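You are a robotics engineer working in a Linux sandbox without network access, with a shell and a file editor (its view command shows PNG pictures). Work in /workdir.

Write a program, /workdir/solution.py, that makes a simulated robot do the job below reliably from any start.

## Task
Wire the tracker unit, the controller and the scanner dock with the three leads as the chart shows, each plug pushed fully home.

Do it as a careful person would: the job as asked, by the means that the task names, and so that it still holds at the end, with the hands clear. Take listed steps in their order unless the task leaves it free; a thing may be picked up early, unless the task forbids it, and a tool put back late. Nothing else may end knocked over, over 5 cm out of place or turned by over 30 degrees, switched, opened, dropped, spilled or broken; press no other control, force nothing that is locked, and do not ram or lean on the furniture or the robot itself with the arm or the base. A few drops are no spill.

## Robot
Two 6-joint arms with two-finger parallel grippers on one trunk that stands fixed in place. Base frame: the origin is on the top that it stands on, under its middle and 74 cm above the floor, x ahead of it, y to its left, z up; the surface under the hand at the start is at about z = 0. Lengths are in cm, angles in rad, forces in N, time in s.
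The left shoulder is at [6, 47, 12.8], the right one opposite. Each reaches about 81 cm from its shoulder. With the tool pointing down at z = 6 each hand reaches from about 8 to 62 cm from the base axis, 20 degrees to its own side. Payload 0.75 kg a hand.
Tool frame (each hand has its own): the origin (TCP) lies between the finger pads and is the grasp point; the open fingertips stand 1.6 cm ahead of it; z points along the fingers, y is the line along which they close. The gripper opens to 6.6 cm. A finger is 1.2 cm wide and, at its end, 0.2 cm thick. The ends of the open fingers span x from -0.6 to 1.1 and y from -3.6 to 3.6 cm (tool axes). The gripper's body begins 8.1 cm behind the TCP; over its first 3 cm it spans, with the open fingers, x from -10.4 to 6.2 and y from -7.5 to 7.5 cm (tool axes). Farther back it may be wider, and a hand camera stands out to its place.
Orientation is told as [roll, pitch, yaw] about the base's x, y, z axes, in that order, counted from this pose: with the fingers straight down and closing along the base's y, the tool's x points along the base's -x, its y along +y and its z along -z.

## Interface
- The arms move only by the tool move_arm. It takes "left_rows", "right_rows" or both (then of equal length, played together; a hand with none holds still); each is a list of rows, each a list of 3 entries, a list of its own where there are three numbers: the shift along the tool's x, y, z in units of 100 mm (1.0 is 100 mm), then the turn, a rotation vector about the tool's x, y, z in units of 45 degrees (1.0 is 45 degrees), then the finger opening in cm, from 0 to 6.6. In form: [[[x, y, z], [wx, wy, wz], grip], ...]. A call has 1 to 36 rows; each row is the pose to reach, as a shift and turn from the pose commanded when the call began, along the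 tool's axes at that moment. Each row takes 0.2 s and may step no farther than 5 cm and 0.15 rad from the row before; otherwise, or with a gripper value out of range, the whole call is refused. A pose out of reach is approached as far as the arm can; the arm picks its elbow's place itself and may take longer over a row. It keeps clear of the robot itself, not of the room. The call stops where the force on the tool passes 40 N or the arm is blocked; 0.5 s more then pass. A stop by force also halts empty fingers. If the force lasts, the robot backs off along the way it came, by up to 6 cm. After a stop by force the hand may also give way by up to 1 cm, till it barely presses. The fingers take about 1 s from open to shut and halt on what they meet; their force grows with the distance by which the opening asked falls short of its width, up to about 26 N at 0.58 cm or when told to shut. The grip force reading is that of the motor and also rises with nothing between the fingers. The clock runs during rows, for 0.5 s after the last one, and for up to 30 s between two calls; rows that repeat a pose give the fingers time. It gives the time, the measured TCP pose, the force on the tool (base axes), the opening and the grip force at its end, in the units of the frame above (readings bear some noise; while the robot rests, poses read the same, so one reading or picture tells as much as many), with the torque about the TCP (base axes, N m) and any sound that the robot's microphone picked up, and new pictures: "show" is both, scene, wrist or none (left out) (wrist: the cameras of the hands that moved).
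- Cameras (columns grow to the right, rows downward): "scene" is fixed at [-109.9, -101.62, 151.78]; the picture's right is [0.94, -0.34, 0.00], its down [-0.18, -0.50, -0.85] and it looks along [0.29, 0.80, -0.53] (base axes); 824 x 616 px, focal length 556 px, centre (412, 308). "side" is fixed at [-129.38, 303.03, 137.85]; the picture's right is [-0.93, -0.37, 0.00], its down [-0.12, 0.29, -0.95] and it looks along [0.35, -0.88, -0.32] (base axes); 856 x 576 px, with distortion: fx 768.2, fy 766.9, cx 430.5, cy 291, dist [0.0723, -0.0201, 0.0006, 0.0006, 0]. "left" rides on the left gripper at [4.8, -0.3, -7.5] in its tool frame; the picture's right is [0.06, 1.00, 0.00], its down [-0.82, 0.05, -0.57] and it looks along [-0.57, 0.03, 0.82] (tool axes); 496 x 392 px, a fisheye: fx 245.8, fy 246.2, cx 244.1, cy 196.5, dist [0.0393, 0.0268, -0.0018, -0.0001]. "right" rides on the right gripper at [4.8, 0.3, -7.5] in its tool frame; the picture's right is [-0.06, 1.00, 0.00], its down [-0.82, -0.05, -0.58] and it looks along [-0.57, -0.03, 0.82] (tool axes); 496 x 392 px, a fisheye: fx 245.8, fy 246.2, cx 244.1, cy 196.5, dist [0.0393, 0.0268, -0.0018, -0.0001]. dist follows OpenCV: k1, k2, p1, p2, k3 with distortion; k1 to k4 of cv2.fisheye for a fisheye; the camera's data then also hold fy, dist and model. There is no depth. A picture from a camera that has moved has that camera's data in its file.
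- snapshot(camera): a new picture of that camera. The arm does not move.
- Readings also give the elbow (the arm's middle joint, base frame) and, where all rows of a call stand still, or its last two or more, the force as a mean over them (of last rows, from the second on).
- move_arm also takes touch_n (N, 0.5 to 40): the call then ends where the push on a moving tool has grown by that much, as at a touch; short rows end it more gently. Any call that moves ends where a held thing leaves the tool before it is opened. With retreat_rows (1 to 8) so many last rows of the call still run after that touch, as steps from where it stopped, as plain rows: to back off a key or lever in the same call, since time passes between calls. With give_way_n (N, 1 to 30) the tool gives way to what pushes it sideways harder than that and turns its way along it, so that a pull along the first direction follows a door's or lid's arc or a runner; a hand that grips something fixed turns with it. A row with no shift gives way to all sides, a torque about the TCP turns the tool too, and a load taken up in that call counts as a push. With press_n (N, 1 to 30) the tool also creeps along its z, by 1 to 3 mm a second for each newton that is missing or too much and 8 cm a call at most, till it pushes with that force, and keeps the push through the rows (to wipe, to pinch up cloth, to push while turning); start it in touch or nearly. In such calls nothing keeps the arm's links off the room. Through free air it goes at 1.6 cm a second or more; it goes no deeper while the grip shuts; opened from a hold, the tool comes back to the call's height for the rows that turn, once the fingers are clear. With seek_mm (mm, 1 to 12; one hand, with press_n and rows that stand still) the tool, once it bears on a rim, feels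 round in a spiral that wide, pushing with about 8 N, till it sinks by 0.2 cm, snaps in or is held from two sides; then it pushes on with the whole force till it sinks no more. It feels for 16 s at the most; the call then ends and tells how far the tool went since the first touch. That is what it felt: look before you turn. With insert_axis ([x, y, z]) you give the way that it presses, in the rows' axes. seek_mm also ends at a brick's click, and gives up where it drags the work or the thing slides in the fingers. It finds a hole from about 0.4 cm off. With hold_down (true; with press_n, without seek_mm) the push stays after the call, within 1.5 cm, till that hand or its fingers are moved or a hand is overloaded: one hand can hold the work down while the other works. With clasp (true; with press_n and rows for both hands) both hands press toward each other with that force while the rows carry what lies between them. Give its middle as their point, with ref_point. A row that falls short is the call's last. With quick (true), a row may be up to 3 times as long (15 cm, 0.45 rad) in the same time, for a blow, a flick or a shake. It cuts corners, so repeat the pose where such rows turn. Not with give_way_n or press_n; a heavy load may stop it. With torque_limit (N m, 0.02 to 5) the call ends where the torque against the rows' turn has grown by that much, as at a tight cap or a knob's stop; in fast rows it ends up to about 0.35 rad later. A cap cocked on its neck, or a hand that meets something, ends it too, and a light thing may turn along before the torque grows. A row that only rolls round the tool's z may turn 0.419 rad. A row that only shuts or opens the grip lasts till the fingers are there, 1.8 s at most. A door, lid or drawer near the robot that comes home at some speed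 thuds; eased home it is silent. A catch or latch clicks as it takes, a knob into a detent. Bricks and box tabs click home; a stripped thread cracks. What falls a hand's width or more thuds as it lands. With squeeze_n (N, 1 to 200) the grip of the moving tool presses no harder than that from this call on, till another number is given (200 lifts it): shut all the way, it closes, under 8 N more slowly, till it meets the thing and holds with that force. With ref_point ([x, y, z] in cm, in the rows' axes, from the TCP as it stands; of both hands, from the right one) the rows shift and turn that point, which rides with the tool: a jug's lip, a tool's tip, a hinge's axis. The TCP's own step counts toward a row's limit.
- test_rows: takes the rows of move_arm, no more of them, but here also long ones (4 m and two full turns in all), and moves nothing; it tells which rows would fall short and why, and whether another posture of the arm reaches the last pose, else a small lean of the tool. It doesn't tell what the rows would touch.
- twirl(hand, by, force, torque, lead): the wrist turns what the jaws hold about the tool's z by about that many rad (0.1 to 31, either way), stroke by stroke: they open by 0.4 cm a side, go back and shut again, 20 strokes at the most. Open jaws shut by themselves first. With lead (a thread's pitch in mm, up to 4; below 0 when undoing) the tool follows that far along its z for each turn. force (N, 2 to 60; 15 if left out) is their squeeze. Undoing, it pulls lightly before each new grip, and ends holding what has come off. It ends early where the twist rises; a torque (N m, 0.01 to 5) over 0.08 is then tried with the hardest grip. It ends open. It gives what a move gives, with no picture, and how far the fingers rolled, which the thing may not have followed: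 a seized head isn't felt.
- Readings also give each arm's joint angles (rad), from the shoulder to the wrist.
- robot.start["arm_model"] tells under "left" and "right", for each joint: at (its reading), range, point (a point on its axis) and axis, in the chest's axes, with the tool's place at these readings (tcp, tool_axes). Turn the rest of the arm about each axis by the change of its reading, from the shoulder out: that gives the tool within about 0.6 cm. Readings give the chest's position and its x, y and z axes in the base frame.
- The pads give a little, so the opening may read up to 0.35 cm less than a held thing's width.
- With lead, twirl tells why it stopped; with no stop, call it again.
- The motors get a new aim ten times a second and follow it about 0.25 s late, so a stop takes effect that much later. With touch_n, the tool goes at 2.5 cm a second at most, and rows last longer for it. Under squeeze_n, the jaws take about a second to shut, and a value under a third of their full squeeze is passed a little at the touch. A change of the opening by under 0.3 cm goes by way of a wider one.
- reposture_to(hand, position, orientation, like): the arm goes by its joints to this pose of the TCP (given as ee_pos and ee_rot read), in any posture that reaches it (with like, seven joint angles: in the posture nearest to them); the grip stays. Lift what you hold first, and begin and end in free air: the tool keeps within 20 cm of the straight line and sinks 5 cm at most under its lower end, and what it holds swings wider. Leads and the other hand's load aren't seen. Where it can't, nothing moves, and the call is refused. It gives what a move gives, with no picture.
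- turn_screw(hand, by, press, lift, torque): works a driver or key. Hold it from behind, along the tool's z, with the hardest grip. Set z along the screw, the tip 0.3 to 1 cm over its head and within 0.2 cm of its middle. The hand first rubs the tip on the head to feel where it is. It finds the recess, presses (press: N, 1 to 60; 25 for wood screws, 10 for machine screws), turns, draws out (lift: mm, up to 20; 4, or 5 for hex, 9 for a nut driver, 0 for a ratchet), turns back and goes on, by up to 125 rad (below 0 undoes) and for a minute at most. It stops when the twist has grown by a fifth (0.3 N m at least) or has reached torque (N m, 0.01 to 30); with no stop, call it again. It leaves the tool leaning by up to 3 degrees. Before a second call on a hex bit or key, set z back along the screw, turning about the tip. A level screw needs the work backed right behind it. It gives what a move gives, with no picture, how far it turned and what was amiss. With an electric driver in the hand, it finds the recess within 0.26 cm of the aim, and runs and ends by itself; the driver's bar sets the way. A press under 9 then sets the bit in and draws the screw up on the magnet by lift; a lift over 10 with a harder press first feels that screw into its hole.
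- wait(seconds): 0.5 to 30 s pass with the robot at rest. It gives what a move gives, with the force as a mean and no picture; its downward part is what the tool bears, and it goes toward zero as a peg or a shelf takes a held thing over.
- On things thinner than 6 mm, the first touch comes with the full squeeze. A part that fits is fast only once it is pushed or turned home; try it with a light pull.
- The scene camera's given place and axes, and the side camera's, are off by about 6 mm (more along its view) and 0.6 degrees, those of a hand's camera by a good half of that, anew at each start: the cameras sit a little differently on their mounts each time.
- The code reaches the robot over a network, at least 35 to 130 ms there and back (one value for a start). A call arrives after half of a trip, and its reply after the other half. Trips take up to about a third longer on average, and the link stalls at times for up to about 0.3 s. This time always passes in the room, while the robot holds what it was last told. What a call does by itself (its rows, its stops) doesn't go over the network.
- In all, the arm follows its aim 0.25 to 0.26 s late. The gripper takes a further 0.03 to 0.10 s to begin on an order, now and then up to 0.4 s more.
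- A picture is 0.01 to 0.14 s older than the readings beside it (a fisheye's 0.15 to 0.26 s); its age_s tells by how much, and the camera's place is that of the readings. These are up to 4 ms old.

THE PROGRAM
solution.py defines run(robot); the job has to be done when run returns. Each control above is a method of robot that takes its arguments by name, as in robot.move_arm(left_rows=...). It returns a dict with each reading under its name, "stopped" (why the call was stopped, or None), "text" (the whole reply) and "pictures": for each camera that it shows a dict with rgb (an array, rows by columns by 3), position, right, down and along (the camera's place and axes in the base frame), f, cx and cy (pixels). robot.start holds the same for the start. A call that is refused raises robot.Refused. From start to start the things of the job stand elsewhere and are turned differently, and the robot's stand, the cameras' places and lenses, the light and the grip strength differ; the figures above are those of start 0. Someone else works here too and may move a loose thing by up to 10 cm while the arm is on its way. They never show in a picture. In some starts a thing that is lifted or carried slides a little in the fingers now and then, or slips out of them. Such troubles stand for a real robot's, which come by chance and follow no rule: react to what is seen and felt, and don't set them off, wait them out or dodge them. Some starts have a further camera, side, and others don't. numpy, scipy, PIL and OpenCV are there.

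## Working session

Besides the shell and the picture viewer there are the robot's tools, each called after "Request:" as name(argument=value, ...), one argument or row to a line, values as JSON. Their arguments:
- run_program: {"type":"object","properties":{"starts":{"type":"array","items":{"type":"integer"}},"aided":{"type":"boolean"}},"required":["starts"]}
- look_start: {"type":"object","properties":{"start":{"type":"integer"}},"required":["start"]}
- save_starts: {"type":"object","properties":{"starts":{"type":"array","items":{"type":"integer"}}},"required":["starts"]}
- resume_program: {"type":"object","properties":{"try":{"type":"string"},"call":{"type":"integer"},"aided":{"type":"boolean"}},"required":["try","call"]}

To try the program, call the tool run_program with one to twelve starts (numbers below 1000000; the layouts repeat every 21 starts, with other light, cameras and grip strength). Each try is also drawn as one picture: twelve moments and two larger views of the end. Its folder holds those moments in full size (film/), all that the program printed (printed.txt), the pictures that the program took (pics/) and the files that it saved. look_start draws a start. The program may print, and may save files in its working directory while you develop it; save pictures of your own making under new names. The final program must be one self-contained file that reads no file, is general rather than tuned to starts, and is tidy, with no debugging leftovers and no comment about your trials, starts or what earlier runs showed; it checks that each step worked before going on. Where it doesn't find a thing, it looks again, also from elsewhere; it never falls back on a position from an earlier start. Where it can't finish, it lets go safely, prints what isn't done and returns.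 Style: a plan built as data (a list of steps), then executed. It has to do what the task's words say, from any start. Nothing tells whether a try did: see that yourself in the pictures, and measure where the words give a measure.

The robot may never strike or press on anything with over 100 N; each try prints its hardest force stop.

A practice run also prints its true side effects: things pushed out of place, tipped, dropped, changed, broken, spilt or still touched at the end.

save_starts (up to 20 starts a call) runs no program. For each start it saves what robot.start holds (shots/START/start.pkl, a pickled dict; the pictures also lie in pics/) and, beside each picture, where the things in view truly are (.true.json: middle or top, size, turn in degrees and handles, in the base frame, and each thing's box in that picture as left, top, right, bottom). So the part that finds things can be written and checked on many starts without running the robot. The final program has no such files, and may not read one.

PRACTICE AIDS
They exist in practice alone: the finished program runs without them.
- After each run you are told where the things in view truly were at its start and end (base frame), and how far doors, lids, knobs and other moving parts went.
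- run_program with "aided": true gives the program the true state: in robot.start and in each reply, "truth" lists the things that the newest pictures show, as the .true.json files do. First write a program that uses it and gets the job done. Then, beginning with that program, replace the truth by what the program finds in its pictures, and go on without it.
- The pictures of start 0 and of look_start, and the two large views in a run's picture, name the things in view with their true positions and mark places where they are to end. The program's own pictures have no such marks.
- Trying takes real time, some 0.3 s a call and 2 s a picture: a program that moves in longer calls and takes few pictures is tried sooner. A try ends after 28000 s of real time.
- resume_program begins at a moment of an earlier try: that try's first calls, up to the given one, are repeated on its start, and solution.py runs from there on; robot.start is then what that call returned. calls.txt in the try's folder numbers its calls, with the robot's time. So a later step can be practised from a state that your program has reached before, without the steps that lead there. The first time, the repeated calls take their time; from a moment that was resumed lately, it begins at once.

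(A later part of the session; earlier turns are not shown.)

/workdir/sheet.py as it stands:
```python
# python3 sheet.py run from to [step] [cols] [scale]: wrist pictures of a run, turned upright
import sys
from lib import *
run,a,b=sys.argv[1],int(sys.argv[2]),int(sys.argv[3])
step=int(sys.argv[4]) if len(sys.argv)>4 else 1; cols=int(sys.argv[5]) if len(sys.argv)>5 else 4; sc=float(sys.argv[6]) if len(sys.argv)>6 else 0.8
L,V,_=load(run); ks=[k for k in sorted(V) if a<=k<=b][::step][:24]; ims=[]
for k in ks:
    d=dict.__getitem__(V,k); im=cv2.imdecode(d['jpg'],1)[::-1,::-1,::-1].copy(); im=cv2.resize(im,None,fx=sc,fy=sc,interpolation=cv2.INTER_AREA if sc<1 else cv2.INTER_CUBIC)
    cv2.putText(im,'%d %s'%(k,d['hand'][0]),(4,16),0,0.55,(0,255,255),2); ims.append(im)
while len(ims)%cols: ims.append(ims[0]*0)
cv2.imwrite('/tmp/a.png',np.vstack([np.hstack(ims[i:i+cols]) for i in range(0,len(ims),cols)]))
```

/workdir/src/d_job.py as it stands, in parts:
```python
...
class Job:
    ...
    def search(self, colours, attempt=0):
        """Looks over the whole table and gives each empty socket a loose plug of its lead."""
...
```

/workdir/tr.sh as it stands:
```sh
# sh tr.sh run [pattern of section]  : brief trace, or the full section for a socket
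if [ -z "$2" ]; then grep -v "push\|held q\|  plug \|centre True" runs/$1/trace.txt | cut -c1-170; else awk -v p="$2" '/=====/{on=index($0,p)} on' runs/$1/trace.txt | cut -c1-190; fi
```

View /tmp/a.png

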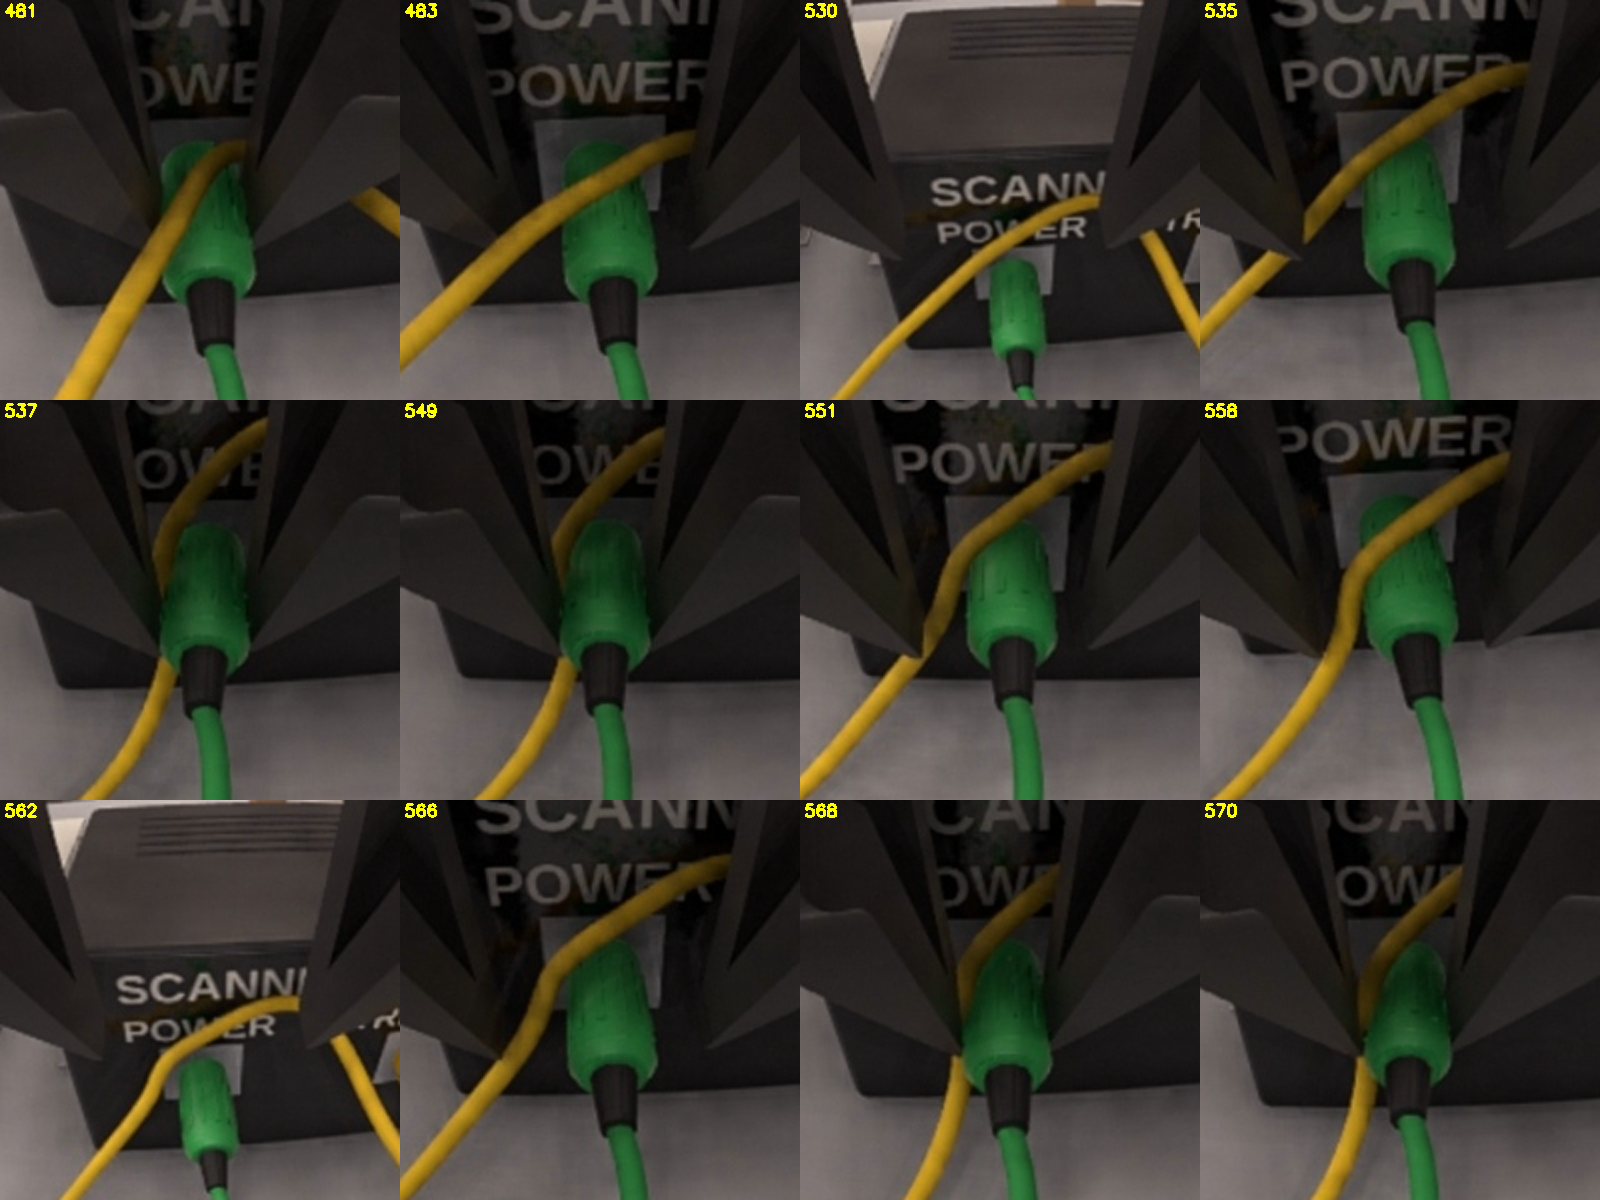

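```bash
cd /workdir && for r in 027_start43 027_start45 025_start62 025_start32 024_start21; do echo "## $r"; grep -A3 "===== check" runs/$r/trace.txt | grep "check\|short" | cut -c1-100 | paste - - | cut -c1-130; done; sh tr.sh 027_start43 "connect DATA" | tail -22;  sh tr.sh 027_start45 "connect POWER" | tail -14
```

```text
## 027_start43
 498 ===== check SENSOR	 500   short 0.09 q 1.00 loc 178 [-0.09  0.04  0.   -0.45  0.95 -0.95]
 501 ===== check CAMERA	 504   short 0.06 q 1.00 loc 170 [-0.06  0.   -0.06 -0.09  0.55 -0.13]
 505 ===== check POWER	 508   short 0.08 q 1.00 loc 97 [-0.08  0.    0.01 -0.06  2.12 -0.08]
 509 ===== check DATA	 512   short 0.08 q 1.00 loc 111 [-0.08  0.07 -0.07 -0.53  0.69 -3.61]
 513 ===== check SYNC	 515   short 0.11 q 1.00 loc 67 [-0.11  0.01  0.05 -0.37  0.62  0.32]
 516 ===== check TRIGGER	 519   short 0.1 q 1.00 loc 65 [-0.1   0.03  0.05  0.    0.45  0.14]
## 027_start45
 493 ===== check SENSOR	 495   short 0.13 q 1.00 loc 171 [-0.13  0.03  0.05  0.22 -1.02 -0.81]
 516 ===== check POWER	 518   short 0.09 q 1.00 loc 103 [-0.09  0.01  0.04 -0.16  2.36  0.24]
 519 ===== check CAMERA	 522   short -0.02 q 1.00 loc 166 [ 0.02  0.02 -0.08 -0.72  1.22  0.15]
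 523 ===== check DATA	 525   short 0.02 q 1.00 loc 109 [-0.02  0.03 -0.07 -1.8  -0.94 -0.36]
 526 ===== check SYNC	 528   short 0.04 q 1.00 loc 56 [-0.04  0.   -0.02  0.37  1.37 -0.19]
 529 ===== check TRIGGER	 532   short 0.1 q 1.00 loc 73 [-0.1   0.01  0.08 -0.01  0.84 -0.24]
## 025_start62
 391 ===== check SENSOR	 393   short 0.04 q 1.00 loc 181 [-0.04  0.03  0.03  0.38  1.44 -0.77]
 394 ===== check CAMERA	 397   short -0.01 q 1.00 loc 171 [ 0.01  0.03 -0.04 -0.35  1.26  0.12]
 398 ===== check DATA	 400   short 0.03 q 1.00 loc 115 [-0.03  0.01 -0.03 -0.91 -0.09 -1.42]
 401 ===== check SYNC	 403   short 0.12 q 0.99 loc 62 [-0.12  0.    0.11 -0.09  0.84 -0.34]
 404 ===== check TRIGGER	 407   short 0.1 q 1.00 loc 69 [-0.1  -0.    0.07 -0.19  1.01 -0.11]
 408 ===== check POWER	 410   short 0.11 q 0.99 loc 101 [-0.11  0.01  0.07 -0.73  2.13 -0.16]
## 025_start32
 477 ===== check SENSOR	 480   short 0.12 q 1.00 loc 158 [-0.12  0.04 -0.04 -0.38 -1.73 -0.34]
 481 ===== check POWER	 483   short 0.04 q 1.00 loc 89 [-0.04 -0.01 -0.04  0.18  1.62  0.26]
 484 ===== check CAMERA	 487   short -0.06 q 1.00 loc 161 [ 0.06  0.02 -0.09  0.05  1.   -0.01]
 488 ===== check TRIGGER	 491   short 0.03 q 0.99 loc 59 [-0.03  0.01 -0.09  0.15  1.44  0.41]
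 492 ===== check SYNC	 495   short 0.12 q 1.00 loc 62 [-0.12 -0.01  0.06  0.02 -0.31  0.01]
 496 ===== check DATA	 498   short -0.01 q 1.00 loc 116 [ 0.01  0.   -0.07 -0.69 -0.21 -0.19]
## 024_start21
 499 ===== check SENSOR	 501   short 0.07 q 1.00 loc 169 [-0.07  0.01  0.01 -0.57  0.02  1.73]
 502 ===== check CAMERA	 505   short -0.03 q 1.00 loc 121 [ 0.03  0.03 -0.06 -0.05  0.3  -0.07]
 506 ===== check DATA	 508   short 0.03 q 1.00 loc 110 [-0.03  0.03 -0.04  0.41 -1.44  0.2 ]
 509 ===== check SYNC	 511   short 0.09 q 1.00 loc 57 [-0.09  0.02  0.1   1.09  0.28 -0.17]
 512 ===== check TRIGGER	 515   short 0.1 q 1.00 loc 70 [-0.1   0.01  0.06 -0.13  1.   -0.06]
 516 ===== check POWER	 518   short 0.14 q 1.00 loc 104 [-0.14  0.02  0.06 -0.58 -0.    0.04]
 224  push [0.3 1.5] [[0. 0.]]
 226   held q 1.00 loc 56 pad [-1.71 -0.   -0.02] rot [-0.62  0.87] tip [ 0.18 -0.06 -0.04] [ 0.03 -0.35] F [-2.75  1.01  2.54] 1.69
 226  push [0.3 4.5] [[0. 0.]]
 228   held q 0.97 loc 55 pad [-1.7  -0.   -0.02] rot [-2.12  0.75] tip [ 0.32 -0.05 -0.01] [-1.39 -0.36] F [-3.12  0.67 -3.47] 1.69
 228  push [0.62 4.  ] [[-0.05 -0.01]]
 230   held q 1.00 loc 53 pad [-1.7  -0.   -0.03] rot [-4.4   0.65] tip [ 0.6  -0.06 -0.01] [-2.25 -0.02] F [-3.24  1.48 -1.56] 1.69
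 230  push [0.9 4.3] [[-0.05 -0.01]]
 232   held q 0.99 loc 52 pad [-1.69 -0.   -0.06] rot [-5.47  0.53] tip [ 0.68 -0.08  0.01] [-2.98 -0.38] F [-9.17  2.58  2.58] 1.69
 232  push [0.98 7.3 ] [[-0.05 -0.01]]
 234   held q 0.97 loc 54 pad [-1.67 -0.   -0.08] rot [-6.82  0.5 ] tip [ 0.78 -0.05  0.03] [-4.15 -0.51] F [-9.23  1.12 -2.89] 1.69
 234  push [ 1.08 10.3 ] [[-0.05 -0.01]]
 236   held q 0.98 loc 52 pad [-1.67 -0.   -0.08] rot [-6.84  0.51] tip [ 0.82 -0.04  0.02] [-4.31 -0.13] F [-12.45  -0.7    0.92] 1.69
 236  push [ 1.12 13.3 ] [[-0.05 -0.01]]
 238   held q 1.00 loc 52 pad [-1.66 -0.   -0.08] rot [-6.56  0.5 ] tip [ 1.15  0.1  -0.08] [-3.68 -0.17] F [-11.63   0.21  -5.42] 1.69
 238  push [ 1.2 13.6] [[-0.05 -0.01]]
 239    SOUND snap
 240   held q 0.98 loc 50 pad [-1.66 -0.   -0.09] rot [-6.5   0.37] tip [ 1.23  0.06 -0.05] [-3.89 -0.12] F [-10.86   0.    -4.48] 1.69
 240  push [ 1.2 16.6] [[-0.05 -0.01]]
 242   held q 0.96 loc 48 pad [-1.66 -0.   -0.08] rot [-6.2   0.33] tip [ 1.28  0.1  -0.09] [-3.45  0.23] F [-11.91  -1.48  -5.13] 1.69
 242  push [1.28 0.  ] [[-0.05 -0.01]]
 244   held q 1.00 loc 47 pad [-1.66 -0.   -0.09] rot [-6.    0.35] tip [ 1.22  0.03 -0.03] [-3.73  0.15] F [ 2.78 -0.12 -4.06] 1.69
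 246   short -0.02 q 1.00 loc 64 [ 0.02  0.02 -0.1   0.05 -2.33  0.21]
 187  push [0.61 7.  ] [[0.06 0.1 ]]
 189   held q 0.94 loc 58 pad [-1.76  0.   -0.04] rot [ 0.18 -0.06] tip [0.46 0.04 0.09] [0.76 0.44] F [-8.11  0.38 -1.37] 1.44
 189  push [0.76 7.3 ] [[0.06 0.1 ]]
 191   held q 0.92 loc 58 pad [-1.75 -0.   -0.04] rot [ 0.38 -0.  ] tip [0.46 0.06 0.1 ] [1.11 0.09] F [-9.89  0.31 -1.36] 1.44
 191  push [ 0.76 10.3 ] [[0.06 0.1 ]]
 193   held q 0.92 loc 62 pad [-1.73 -0.01 -0.04] rot [3.04 0.44] tip [0.58 0.03 0.08] [3.59 0.44] F [-9.82  1.66 -4.33] 1.43
 193  push [ 0.88 13.3 ] [[0.06 0.1 ]]
 194    SOUND snap
 195   held q 0.91 loc 61 pad [-1.75 -0.   -0.02] rot [3.01 0.26] tip [0.81 0.07 0.08] [3.41 0.06] F [-15.9    0.43  -0.18] 1.43
 195  push [ 0.95 16.  ] [[0.06 0.1 ]]
 197   held q 0.94 loc 60 pad [-1.72 -0.   -0.04] rot [ 2.9  -0.12] tip [0.82 0.04 0.07] [ 3.37 -0.38] F [-19.94  -2.01   0.79] 1.43
 197  push [0.82 0.  ] [[0.06 0.1 ]]
 199   held q 0.97 loc 60 pad [-1.72 -0.   -0.04] rot [ 1.54 -0.27] tip [0.81 0.06 0.09] [ 1.46 -0.05] F [0.19 1.57 0.45] 1.44
 201   short 0.11 q 1.00 loc 71 [-0.11  0.01  0.08  0.06  1.71  0.21]
```

```bash
cd /workdir && sh tr.sh 027_start51 "connect SENSOR" | cut -c1-150 | sed -n 12,50p; sh tr.sh 027_start68 clear | cut -c1-150
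```

```text
  57   held q 0.99 loc 94 pad [-1.13 -0.01 -0.08] rot [0.95 0.39] tip [-0.56 -0.07  0.19] [-0.06 -0.13] F [ 0.37 -0.79 -0.32] 1.47
  57  push [0.3 1.5] [[0.   0.08]]
  59   held q 0.96 loc 105 pad [-1.12 -0.01 -0.09] rot [1.09 0.32] tip [-0.02 -0.16  0.48] [ 0.33 -0.43] F [-2.38 -0.65  0.42] 1.47
  59  push [-0.7  0. ] [[0.   0.08]]
  61   held q 1.00 loc 88 pad [-1.14 -0.01 -0.06] rot [ 3.44 -0.06] tip [-0.58  0.01 -0.19] [ 2.55 -0.39] F [-0.2   0.88 -0.96] 1.47
  63   held q 0.99 loc 84 pad [-1.13 -0.01 -0.07] rot [3.49 0.04] tip [-0.66  0.11 -0.14] [0.22 0.23] F [-0.3   1.3  -1.25] 1.47
  65   held q 0.98 loc 95 pad [-1.13 -0.01 -0.08] rot [3.42 0.06] tip [-0.55 -0.2   0.15] [-0.04  0.16] F [ 0.25 -1.48 -0.88] 1.47
  67   held q 0.99 loc 86 pad [-1.14 -0.01 -0.06] rot [3.36 0.13] tip [-0.69  0.14 -0.19] [ 0.   -0.23] F [ 0.85 -3.93 -0.79] 1.46
  69   held q 0.98 loc 91 pad [-1.13 -0.01 -0.07] rot [3.38 0.12] tip [-0.56 -0.01  0.18] [0.03 0.04] F [ 0.   -0.56 -0.85] 1.46
  69  push [0.3 1.5] [[0.   0.08]]
  71   held q 0.99 loc 98 pad [-1.11 -0.   -0.09] rot [ 4.69 -0.35] tip [0.13 0.03 0.06] [ 1.67 -0.57] F [-1.72  0.34 -3.17] 1.47
  71  push [0.3 4.5] [[0.   0.08]]
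  73   held q 0.95 loc 100 pad [-1.1  -0.01 -0.06] rot [ 8.13 -0.05] tip [0.24 0.04 0.05] [ 5.22 -0.01] F [-6.65  5.63 -3.26] 1.46
  73  push [0.54 4.  ] [[0.04 0.05]]
  75   held q 0.96 loc 103 pad [-1.07 -0.   -0.08] rot [ 8.23 -0.13] tip [0.37 0.03 0.05] [ 0.15 -0.06] F [-4.87 -4.11  1.75] 1.46
  75  push [0.37 0.  ] [[0.04 0.05]]
  77   held q 0.96 loc 103 pad [-1.08  0.   -0.07] rot [ 8.16 -0.15] tip [0.38 0.03 0.05] [ 0.05 -0.11] F [ 1.33 -2.43 -3.4 ] 1.46
 454 ===== connect SENSOR () {} t=703
 456   plug [ 20.    -5.19   0.53   0.     2.05 -14.6 ] loc 76 tool [21.95 -5.59 13.74  0.39 11.38  1.12]
 458  grasp (0.8,) right [ 18.35  -4.76   1.76   0.   -15.13 -14.6 ] along -1.7 open 4.0 room 4.7 None
 460   plug [ 20.11  -5.24   0.75   0.     2.72 -14.73] loc 60 tool [ 18.51  -4.97   8.02  -1.21 -14.98 -14.22]
 463   plug [ 20.08  -5.23   0.76   0.     0.29 -14.87] loc 53 tool [ 18.5   -4.77   5.    -0.3  -15.55 -14.87]
 468   centre True [ 20.1   -5.22   0.68   0.    -1.02 -14.81] q 1.00 off [ 0.04  0.05  0.01 -0.01 -0.12  0.13] F [-0.14 -4.18  0.9 ]
 469   pinch 1.46 [ 18.36  -4.77   1.85  -0.02 -18.2  -14.92] [-0.58 -5.26  0.49]
 471   held q 1.00 loc 30 pad [-1.7  -0.01  0.01] rot [0.45 0.24] tip [-7.32  0.09 -3.29] [ -0.06 -15.02] F [ 0.03 -0.6  -2.91] 1.46
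 474   held q 0.98 loc 66 pad [-1.72 -0.01  0.02] rot [-0.03  0.21] tip [-1.61  0.03  0.24] [0.7  0.77] F [0.01 1.15 1.14] 1.46
 476   held q 0.95 loc 62 pad [-1.71 -0.01  0.02] rot [0.21 0.17] tip [-1.26 -0.01 -0.07] [ 0.33 -0.64] F [-0.21 -0.07 -0.7 ] 1.46
 478   held q 0.98 loc 68 pad [-1.71 -0.01  0.01] rot [0.28 0.07] tip [-0.53 -0.08  0.05] [-0.81 -0.41] F [ 0.74  1.88 -0.28] 1.46
 478  push [0.3 1.5] [[0.   0.08]]
 480   held q 0.96 loc 67 pad [-1.68 -0.01 -0.01] rot [-0.89  0.31] tip [0.07 0.   0.09] [-1.17  0.17] F [-1.74 -0.77 -2.71] 1.46
 480  push [0.3 4.5] [[0.   0.08]]
 482   held q 1.00 loc 68 pad [-1.69 -0.01 -0.01] rot [-0.95  0.23] tip [ 0.19 -0.01  0.09] [-1.02 -0.08] F [-5.14 -1.95 -3.62] 1.45
 482  push [0.3 8. ] [[0.   0.08]]
 484   held q 0.98 loc 71 pad [-1.69 -0.01  0.02] rot [ 0.3  -0.01] tip [ 0.35 -0.01  0.09] [ 0.32 -0.23] F [-8.5   0.3  -2.42] 1.45
 484  push [0.65 4.  ] [[-0.01  0.09]]
 486   held q 0.97 loc 70 pad [-1.69 -0.01  0.02] rot [ 0.33 -0.06] tip [ 0.36 -0.    0.08] [0.37 0.02] F [-5.7  -0.54 -0.19] 1.45
 486  push [0.66 7.  ] [[-0.01  0.09]]
 488   held q 0.95 loc 70 pad [-1.69 -0.01  0.02] rot [ 0.26 -0.1 ] tip [ 0.38 -0.    0.09] [ 0.3  -0.23] F [-8.85 -2.47 -0.57] 1.45
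 488  push [ 0.68 10.  ] [[-0.01  0.09]]
 408 ===== clear DATA
 411   from foot 10.12 loc 47
 411 ===== clear SYNC
 413   from foot -0.67 loc 43
 416  PULL contact [12.  38.6  0.8]
 416  TOW () left [  8.56  32.12   1.97   0.   -17.19  73.29] along 0.0 open 4.0 room 1.6 [ 9.79 27.28 73.29]
 427   pinch 0.32 [  7.95  32.12   1.85  -0.25 -16.39  73.75] [-0.55 -2.16 -0.04]
 437   laid [  9.57  27.36  14.39   0.28 -17.32  72.55] [ 0.19  0.62 -2.47]
 439   from foot -0.49 loc 55
 442  PULL contact [12.23 38.65  0.8 ]
 442  TOW () left [  9.26  32.22   1.92   0.   -31.51  77.41] along 0.0 open 4.0 room 2.5 [10.63 27.52 77.41]
 452   pinch 0.31 [  9.3   32.26   2.03  -0.3  -31.48  77.72] [-0.26 -0.55 -0.55]
 462   laid [ 10.28  27.18  14.07  -0.04 -30.89  76.94] [ 0.04  0.36 -2.28]
 464   from foot -0.14 loc 49
 467  PULL contact [11.99 38.14  0.8 ]
 467  TOW () left [   7.52   25.88    1.97    0.    -17.19 -103.57] along 0.0 open 4.0 room 1.7 [ 8.49 20.53 76.43]
 476   pinch 0.31 [   7.74   25.74    1.86    0.07  -17.45 -103.74] [0.36 0.2  0.17]
 484   laid [   8.25   20.8    14.1     0.09  -16.99 -103.9 ] [ 0.72  0.3  -2.35]
 486   from foot 0.22 loc 52
 489  PULL contact [12.   37.85  0.8 ]
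 489  TOW () left [ 9.62 31.31  1.95  0.   -5.73 82.74] along 0.0 open 4.0 room 1.5 [11.03 26.09 82.74]
 501   pinch 0.36 [ 9.79 31.27  1.83 -0.2  -5.5  83.29] [ 1.22 -1.16 -0.49]
 511   laid [10.9  26.3  14.19 -0.06 -5.3  82.9 ] [ 0.66  0.45 -2.33]
 513   from foot 0.04 loc 48
 516  PULL contact [11.96 37.85  0.8 ]
 516  TOW () left [  9.69  31.29   1.79   0.    17.19 -97.79] along 0.0 open 4.0 room 1.5 [ 11.26  26.92 -97.79]
 526   pinch 0.33 [  9.35  31.32   1.68  -0.39  17.59 -98.73] [-0.54 -0.55 -0.64]
 535   laid [ 10.99  26.32  13.9   -0.15  16.91 -97.57] [-0.02  0.53 -2.42]
 536 ===== clear DATA
 538   from foot 10.29 loc 54
 538 ===== clear SYNC
 540   from foot 0.39 loc 44
 547  PULL contact [12.04 37.77  0.8 ]
 547  TOW () left [  9.82  30.01   1.97  -0.   -17.19  89.48] along 0.0 open 4.0 room 4.8 [11.21 24.8  89.48]
 559   pinch 0.34 [  9.94  29.94   1.77  -0.13 -16.7   89.5 ] [-0.82 -1.51  1.43]
 569   laid [ 10.98  24.87  14.22  -0.02 -17.18  89.71] [ 0.22  0.09 -2.5 ]
 571   from foot 1.45 loc 47
 571 ===== clear TRIGGER
 574   from foot 7.65 loc 48
```

```bash
cd /workdir && cat > /tmp/snap.py <<'E'
import glob,re,collections,numpy as np
COL=dict(SYNC='y',TRIGGER='y',DATA='b',CAMERA='b',NETWORK='b',SENSOR='g',POWER='g',LAMP='g')
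R=collections.defaultdict(list)
for f in sorted(glob.glob('/workdir/runs/02[4-9]*/trace.txt')):
    name=None; seq=[]; snap=None; force=0
    for l in open(f):
        m=re.search(r'===== \w+ (\w+)',l)
        if m: name=m.group(1); seq=[]; snap=None
        m=re.search(r'push \[ *(-?[\d.]+) +([\d.]+)',l)
        if m: force=float(m.group(2))
        if 'pinch' in l: seq=[]; snap=None
        if 'SOUND' in l and 'snap' in l and snap is None: snap=len(seq)
        if 'SOUND' in l and 'pop' in l: print('POP',f,l.strip())
        if 'held q' in l:
            b=re.findall(r'\[([^\]]*)\]',l); seq.append((*map(float,b[2].split()),*map(float,b[3].split()),force))
        if ' short' in l and snap is not None and name in COL and len(seq)>snap:
            s=np.array(seq); R[COL[name]].append((f.split('/')[-2],name,s[snap-1,0],s[snap,0],s[-2,0],s[-1,0],s[-1,1],s[-1,2],s[-1,3],s[-1,4],s[snap,5])); snap=None
np.set_printoptions(precision=2,suppress=True,linewidth=170)
for c,r in R.items():
    a=np.array([x[2:] for x in r]); print(c,len(a)); print(' pct presnap, atsnap, pushed, relaxed, y, z, pitch, yaw, force'); print(np.percentile(a,[0,5,25,50,75,95,100],0))
    print(' smallest final-presnap',np.sort(a[:,2]-a[:,0])[:14]); print(' largest final-atsnap',np.sort(a[:,2]-a[:,1])[::-1][:14])
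    for k in np.argsort(a[:,3])[:6]: print('   ',r[k][:2],a[k])
E
python3 /tmp/snap.py
```

```text
g 71
 pct presnap, atsnap, pushed, relaxed, y, z, pitch, yaw, force
[[ 0.36  0.75  0.78  0.78 -0.21 -0.17 -4.59 -0.73 10.  ]
 [ 0.39  0.78  0.82  0.81 -0.12 -0.04 -2.66 -0.57 10.  ]
 [ 0.43  0.83  0.85  0.85 -0.05  0.04 -0.79 -0.28 10.3 ]
 [ 0.47  0.86  0.88  0.87  0.    0.07 -0.11 -0.13 13.  ]
 [ 0.56  0.89  0.92  0.92  0.02  0.09  0.2   0.01 13.  ]
 [ 0.69  0.97  1.02  1.    0.06  0.13  1.36  0.23 13.  ]
 [ 0.73  1.09  1.09  1.1   0.09  0.17  2.89  0.3  13.3 ]]
 smallest final-presnap [0.16 0.17 0.17 0.18 0.19 0.21 0.21 0.21 0.23 0.23 0.24 0.25 0.25 0.29]
 largest final-atsnap [0.25 0.23 0.17 0.17 0.14 0.14 0.13 0.09 0.09 0.09 0.08 0.08 0.06 0.06]
    ('025_start62', 'POWER') [ 0.57  0.8   0.78  0.78  0.05  0.17 -1.3  -0.2  13.  ]
    ('024_start23', 'POWER') [ 0.41  0.78  0.8   0.79  0.09  0.16  0.32 -0.34 13.  ]
    ('024_start26', 'POWER') [ 0.63  0.8   0.84  0.8   0.01  0.13 -2.99  0.3  10.3 ]
    ('027_start45', 'POWER') [ 0.58  0.81  0.82  0.81  0.06  0.09  1.46 -0.05 13.3 ]
    ('024_start22', 'POWER') [ 0.37  0.75  0.84  0.82  0.05  0.13 -0.36 -0.23 10.  ]
    ('027_start50', 'POWER') [ 0.43  0.81  0.84  0.82  0.04  0.12 -0.42 -0.05 13.  ]
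b 72
 pct presnap, atsnap, pushed, relaxed, y, z, pitch, yaw, force
[[ 0.68  1.01  1.14  1.15 -0.12 -0.14 -3.73 -2.54 10.  ]
 [ 0.72  1.08  1.19  1.19 -0.02 -0.12 -2.62 -0.83 10.3 ]
 [ 0.78  1.18  1.21  1.2   0.03 -0.07 -0.93 -0.14 10.6 ]
 [ 0.83  1.21  1.22  1.21  0.05 -0.01  0.1  -0.03 13.3 ]
 [ 0.93  1.22  1.29  1.27  0.1   0.    0.43  0.07 13.3 ]
 [ 1.15  1.29  1.34  1.34  0.14  0.02  1.24  0.24 13.74]
 [ 1.21  1.38  1.4   1.37  0.16  0.04  2.36  0.67 16.3 ]]
 smallest final-presnap [0.13 0.16 0.17 0.18 0.18 0.18 0.19 0.19 0.19 0.19 0.23 0.23 0.24 0.27]
 largest final-atsnap [0.23 0.2  0.19 0.18 0.16 0.15 0.14 0.13 0.12 0.12 0.11 0.11 0.1  0.1 ]
    ('025_start31', 'DATA') [ 0.75  1.02  1.22  1.15  0.05  0.03 -0.93  0.23 13.3 ]
    ('025_start48', 'DATA') [ 0.78  1.09  1.14  1.15 -0.02  0.04 -3.45 -0.35 13.6 ]
    ('027_start42', 'CAMERA') [ 0.72  1.19  1.19  1.18  0.04  0.01 -2.43 -0.06 10.3 ]
    ('024_start23', 'DATA') [ 0.77  1.1   1.18  1.18 -0.01  0.04  0.02  0.01 10.3 ]
    ('024_start41', 'CAMERA') [ 0.81  1.18  1.19  1.19  0.07 -0.03  2.36 -0.11 13.3 ]
    ('027_start46', 'CAMERA') [ 1.02  1.2   1.21  1.19  0.03  0.02  0.24 -0.16 10.6 ]
y 72
 pct presnap, atsnap, pushed, relaxed, y, z, pitch, yaw, force
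[[ 2.36  2.74  2.88  2.87 -0.16 -0.21 -0.98 -0.64  4.  ]
 [ 2.42  2.85  2.89  2.89 -0.14 -0.06 -0.48 -0.37 11.67]
 [ 2.53  2.91  2.94  2.93 -0.09 -0.02  0.12 -0.25 12.1 ]
 [ 2.7   2.95  2.96  2.95  0.01  0.02  0.44 -0.08 14.65]
 [ 2.76  2.98  3.    2.99  0.07  0.05  0.98  0.16 15.4 ]
 [ 2.85  3.03  3.06  3.06  0.14  0.1   1.74  0.44 19.95]
 [ 2.94  3.06  3.1   3.14  0.26  0.15  2.84  0.66 23.8 ]]
 smallest final-presnap [0.1  0.13 0.13 0.14 0.15 0.16 0.16 0.16 0.16 0.17 0.17 0.17 0.18 0.18]
 largest final-atsnap [0.15 0.15 0.14 0.12 0.12 0.11 0.11 0.11 0.1  0.08 0.08 0.08 0.07 0.06]
    ('024_start22', 'TRIGGER') [ 2.52  2.88  2.88  2.87  0.04  0.13  0.21 -0.13 12.4 ]
    ('025_start62', 'TRIGGER') [ 2.41  2.74  2.88  2.87  0.02  0.12 -0.19 -0.23 11.8 ]
    ('025_start36', 'SYNC') [ 2.75  2.95  2.93  2.88 -0.01  0.15 -0.57  0.4  13.6 ]
    ('024_start27', 'TRIGGER') [ 2.52  2.93  2.91  2.89  0.03  0.11 -0.51 -0.17 14.2 ]
    ('027_start51', 'TRIGGER') [ 2.42  2.91  2.89  2.89  0.05  0.09  0.05 -0.12 14.5 ]
    ('027_start52', 'TRIGGER') [ 2.65  2.89  2.91  2.89  0.08  0.04  1.14  0.25 15.4 ]
```

```bash
cd /workdir && python3 sheet.py 027_start68 412 572 1 5 0.64; python3 - <<'E'
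import glob,re,numpy as np,collections
COL=dict(SYNC='y',TRIGGER='y',DATA='b',CAMERA='b',NETWORK='b',SENSOR='g',POWER='g',LAMP='g')
R=collections.defaultdict(list)
for f in sorted(glob.glob('/workdir/runs/02[457]*/trace.txt')):
    first=False
    for l in open(f):
        m=re.search(r'===== (\w+) (\w+)',l)
        if m: kind,name=m.groups(); first=kind=='check'
        if ' short' in l and 'None' not in l and 'hand' not in l:
            v=np.array(re.findall(r'\[([^\]]*)\]',l)[0].split(),float)
            R[COL[name],'far' if first else 'near'].append((-v[0],v[2])); first=False
for k,r in sorted(R.items()):
    a=np.array(r); a=a[a[:,0]<0.3]; s=np.polyfit(a[:,1],a[:,0],1)
    print(k,len(a),'raw %.3f %.3f'%(a[:,0].mean(),a[:,0].std()),'slope',s.round(2),*['| k=%.1f %.3f %.3f'%(q,(a[:,0]-q*a[:,1]).mean(),(a[:,0]-q*a[:,1]).std()) for q in (0.5,0.7,1.0)],np.sort(a[:,0]-0.7*a[:,1])[-5:].round(2))
E
```

```text
('b', 'far') 74 raw -0.005 0.029 slope [0.49 0.02] | k=0.5 0.024 0.027 | k=0.7 0.036 0.028 | k=1.0 0.054 0.030 [0.09 0.1  0.1  0.11 0.13]
('b', 'near') 72 raw -0.028 0.025 slope [ 0.56 -0.01] | k=0.5 -0.009 0.020 | k=0.7 -0.001 0.020 | k=1.0 0.011 0.023 [0.03 0.04 0.05 0.05 0.06]
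('g', 'far') 73 raw 0.085 0.036 slope [0.69 0.06] | k=0.5 0.065 0.027 | k=0.7 0.057 0.026 | k=1.0 0.045 0.028 [0.1  0.1  0.1  0.12 0.15]
('g', 'near') 89 raw 0.063 0.043 slope [0.24 0.05] | k=0.5 0.042 0.044 | k=0.7 0.034 0.047 | k=1.0 0.021 0.055 [0.07 0.08 0.08 0.09 0.42]
('y', 'far') 74 raw 0.084 0.037 slope [0.58 0.06] | k=0.5 0.063 0.022 | k=0.7 0.055 0.022 | k=1.0 0.042 0.031 [0.09 0.09 0.09 0.1  0.15]
('y', 'near') 83 raw 0.063 0.046 slope [0.87 0.02] | k=0.5 0.039 0.038 | k=0.7 0.029 0.036 | k=1.0 0.015 0.036 [0.06 0.08 0.08 0.21 0.23]
```

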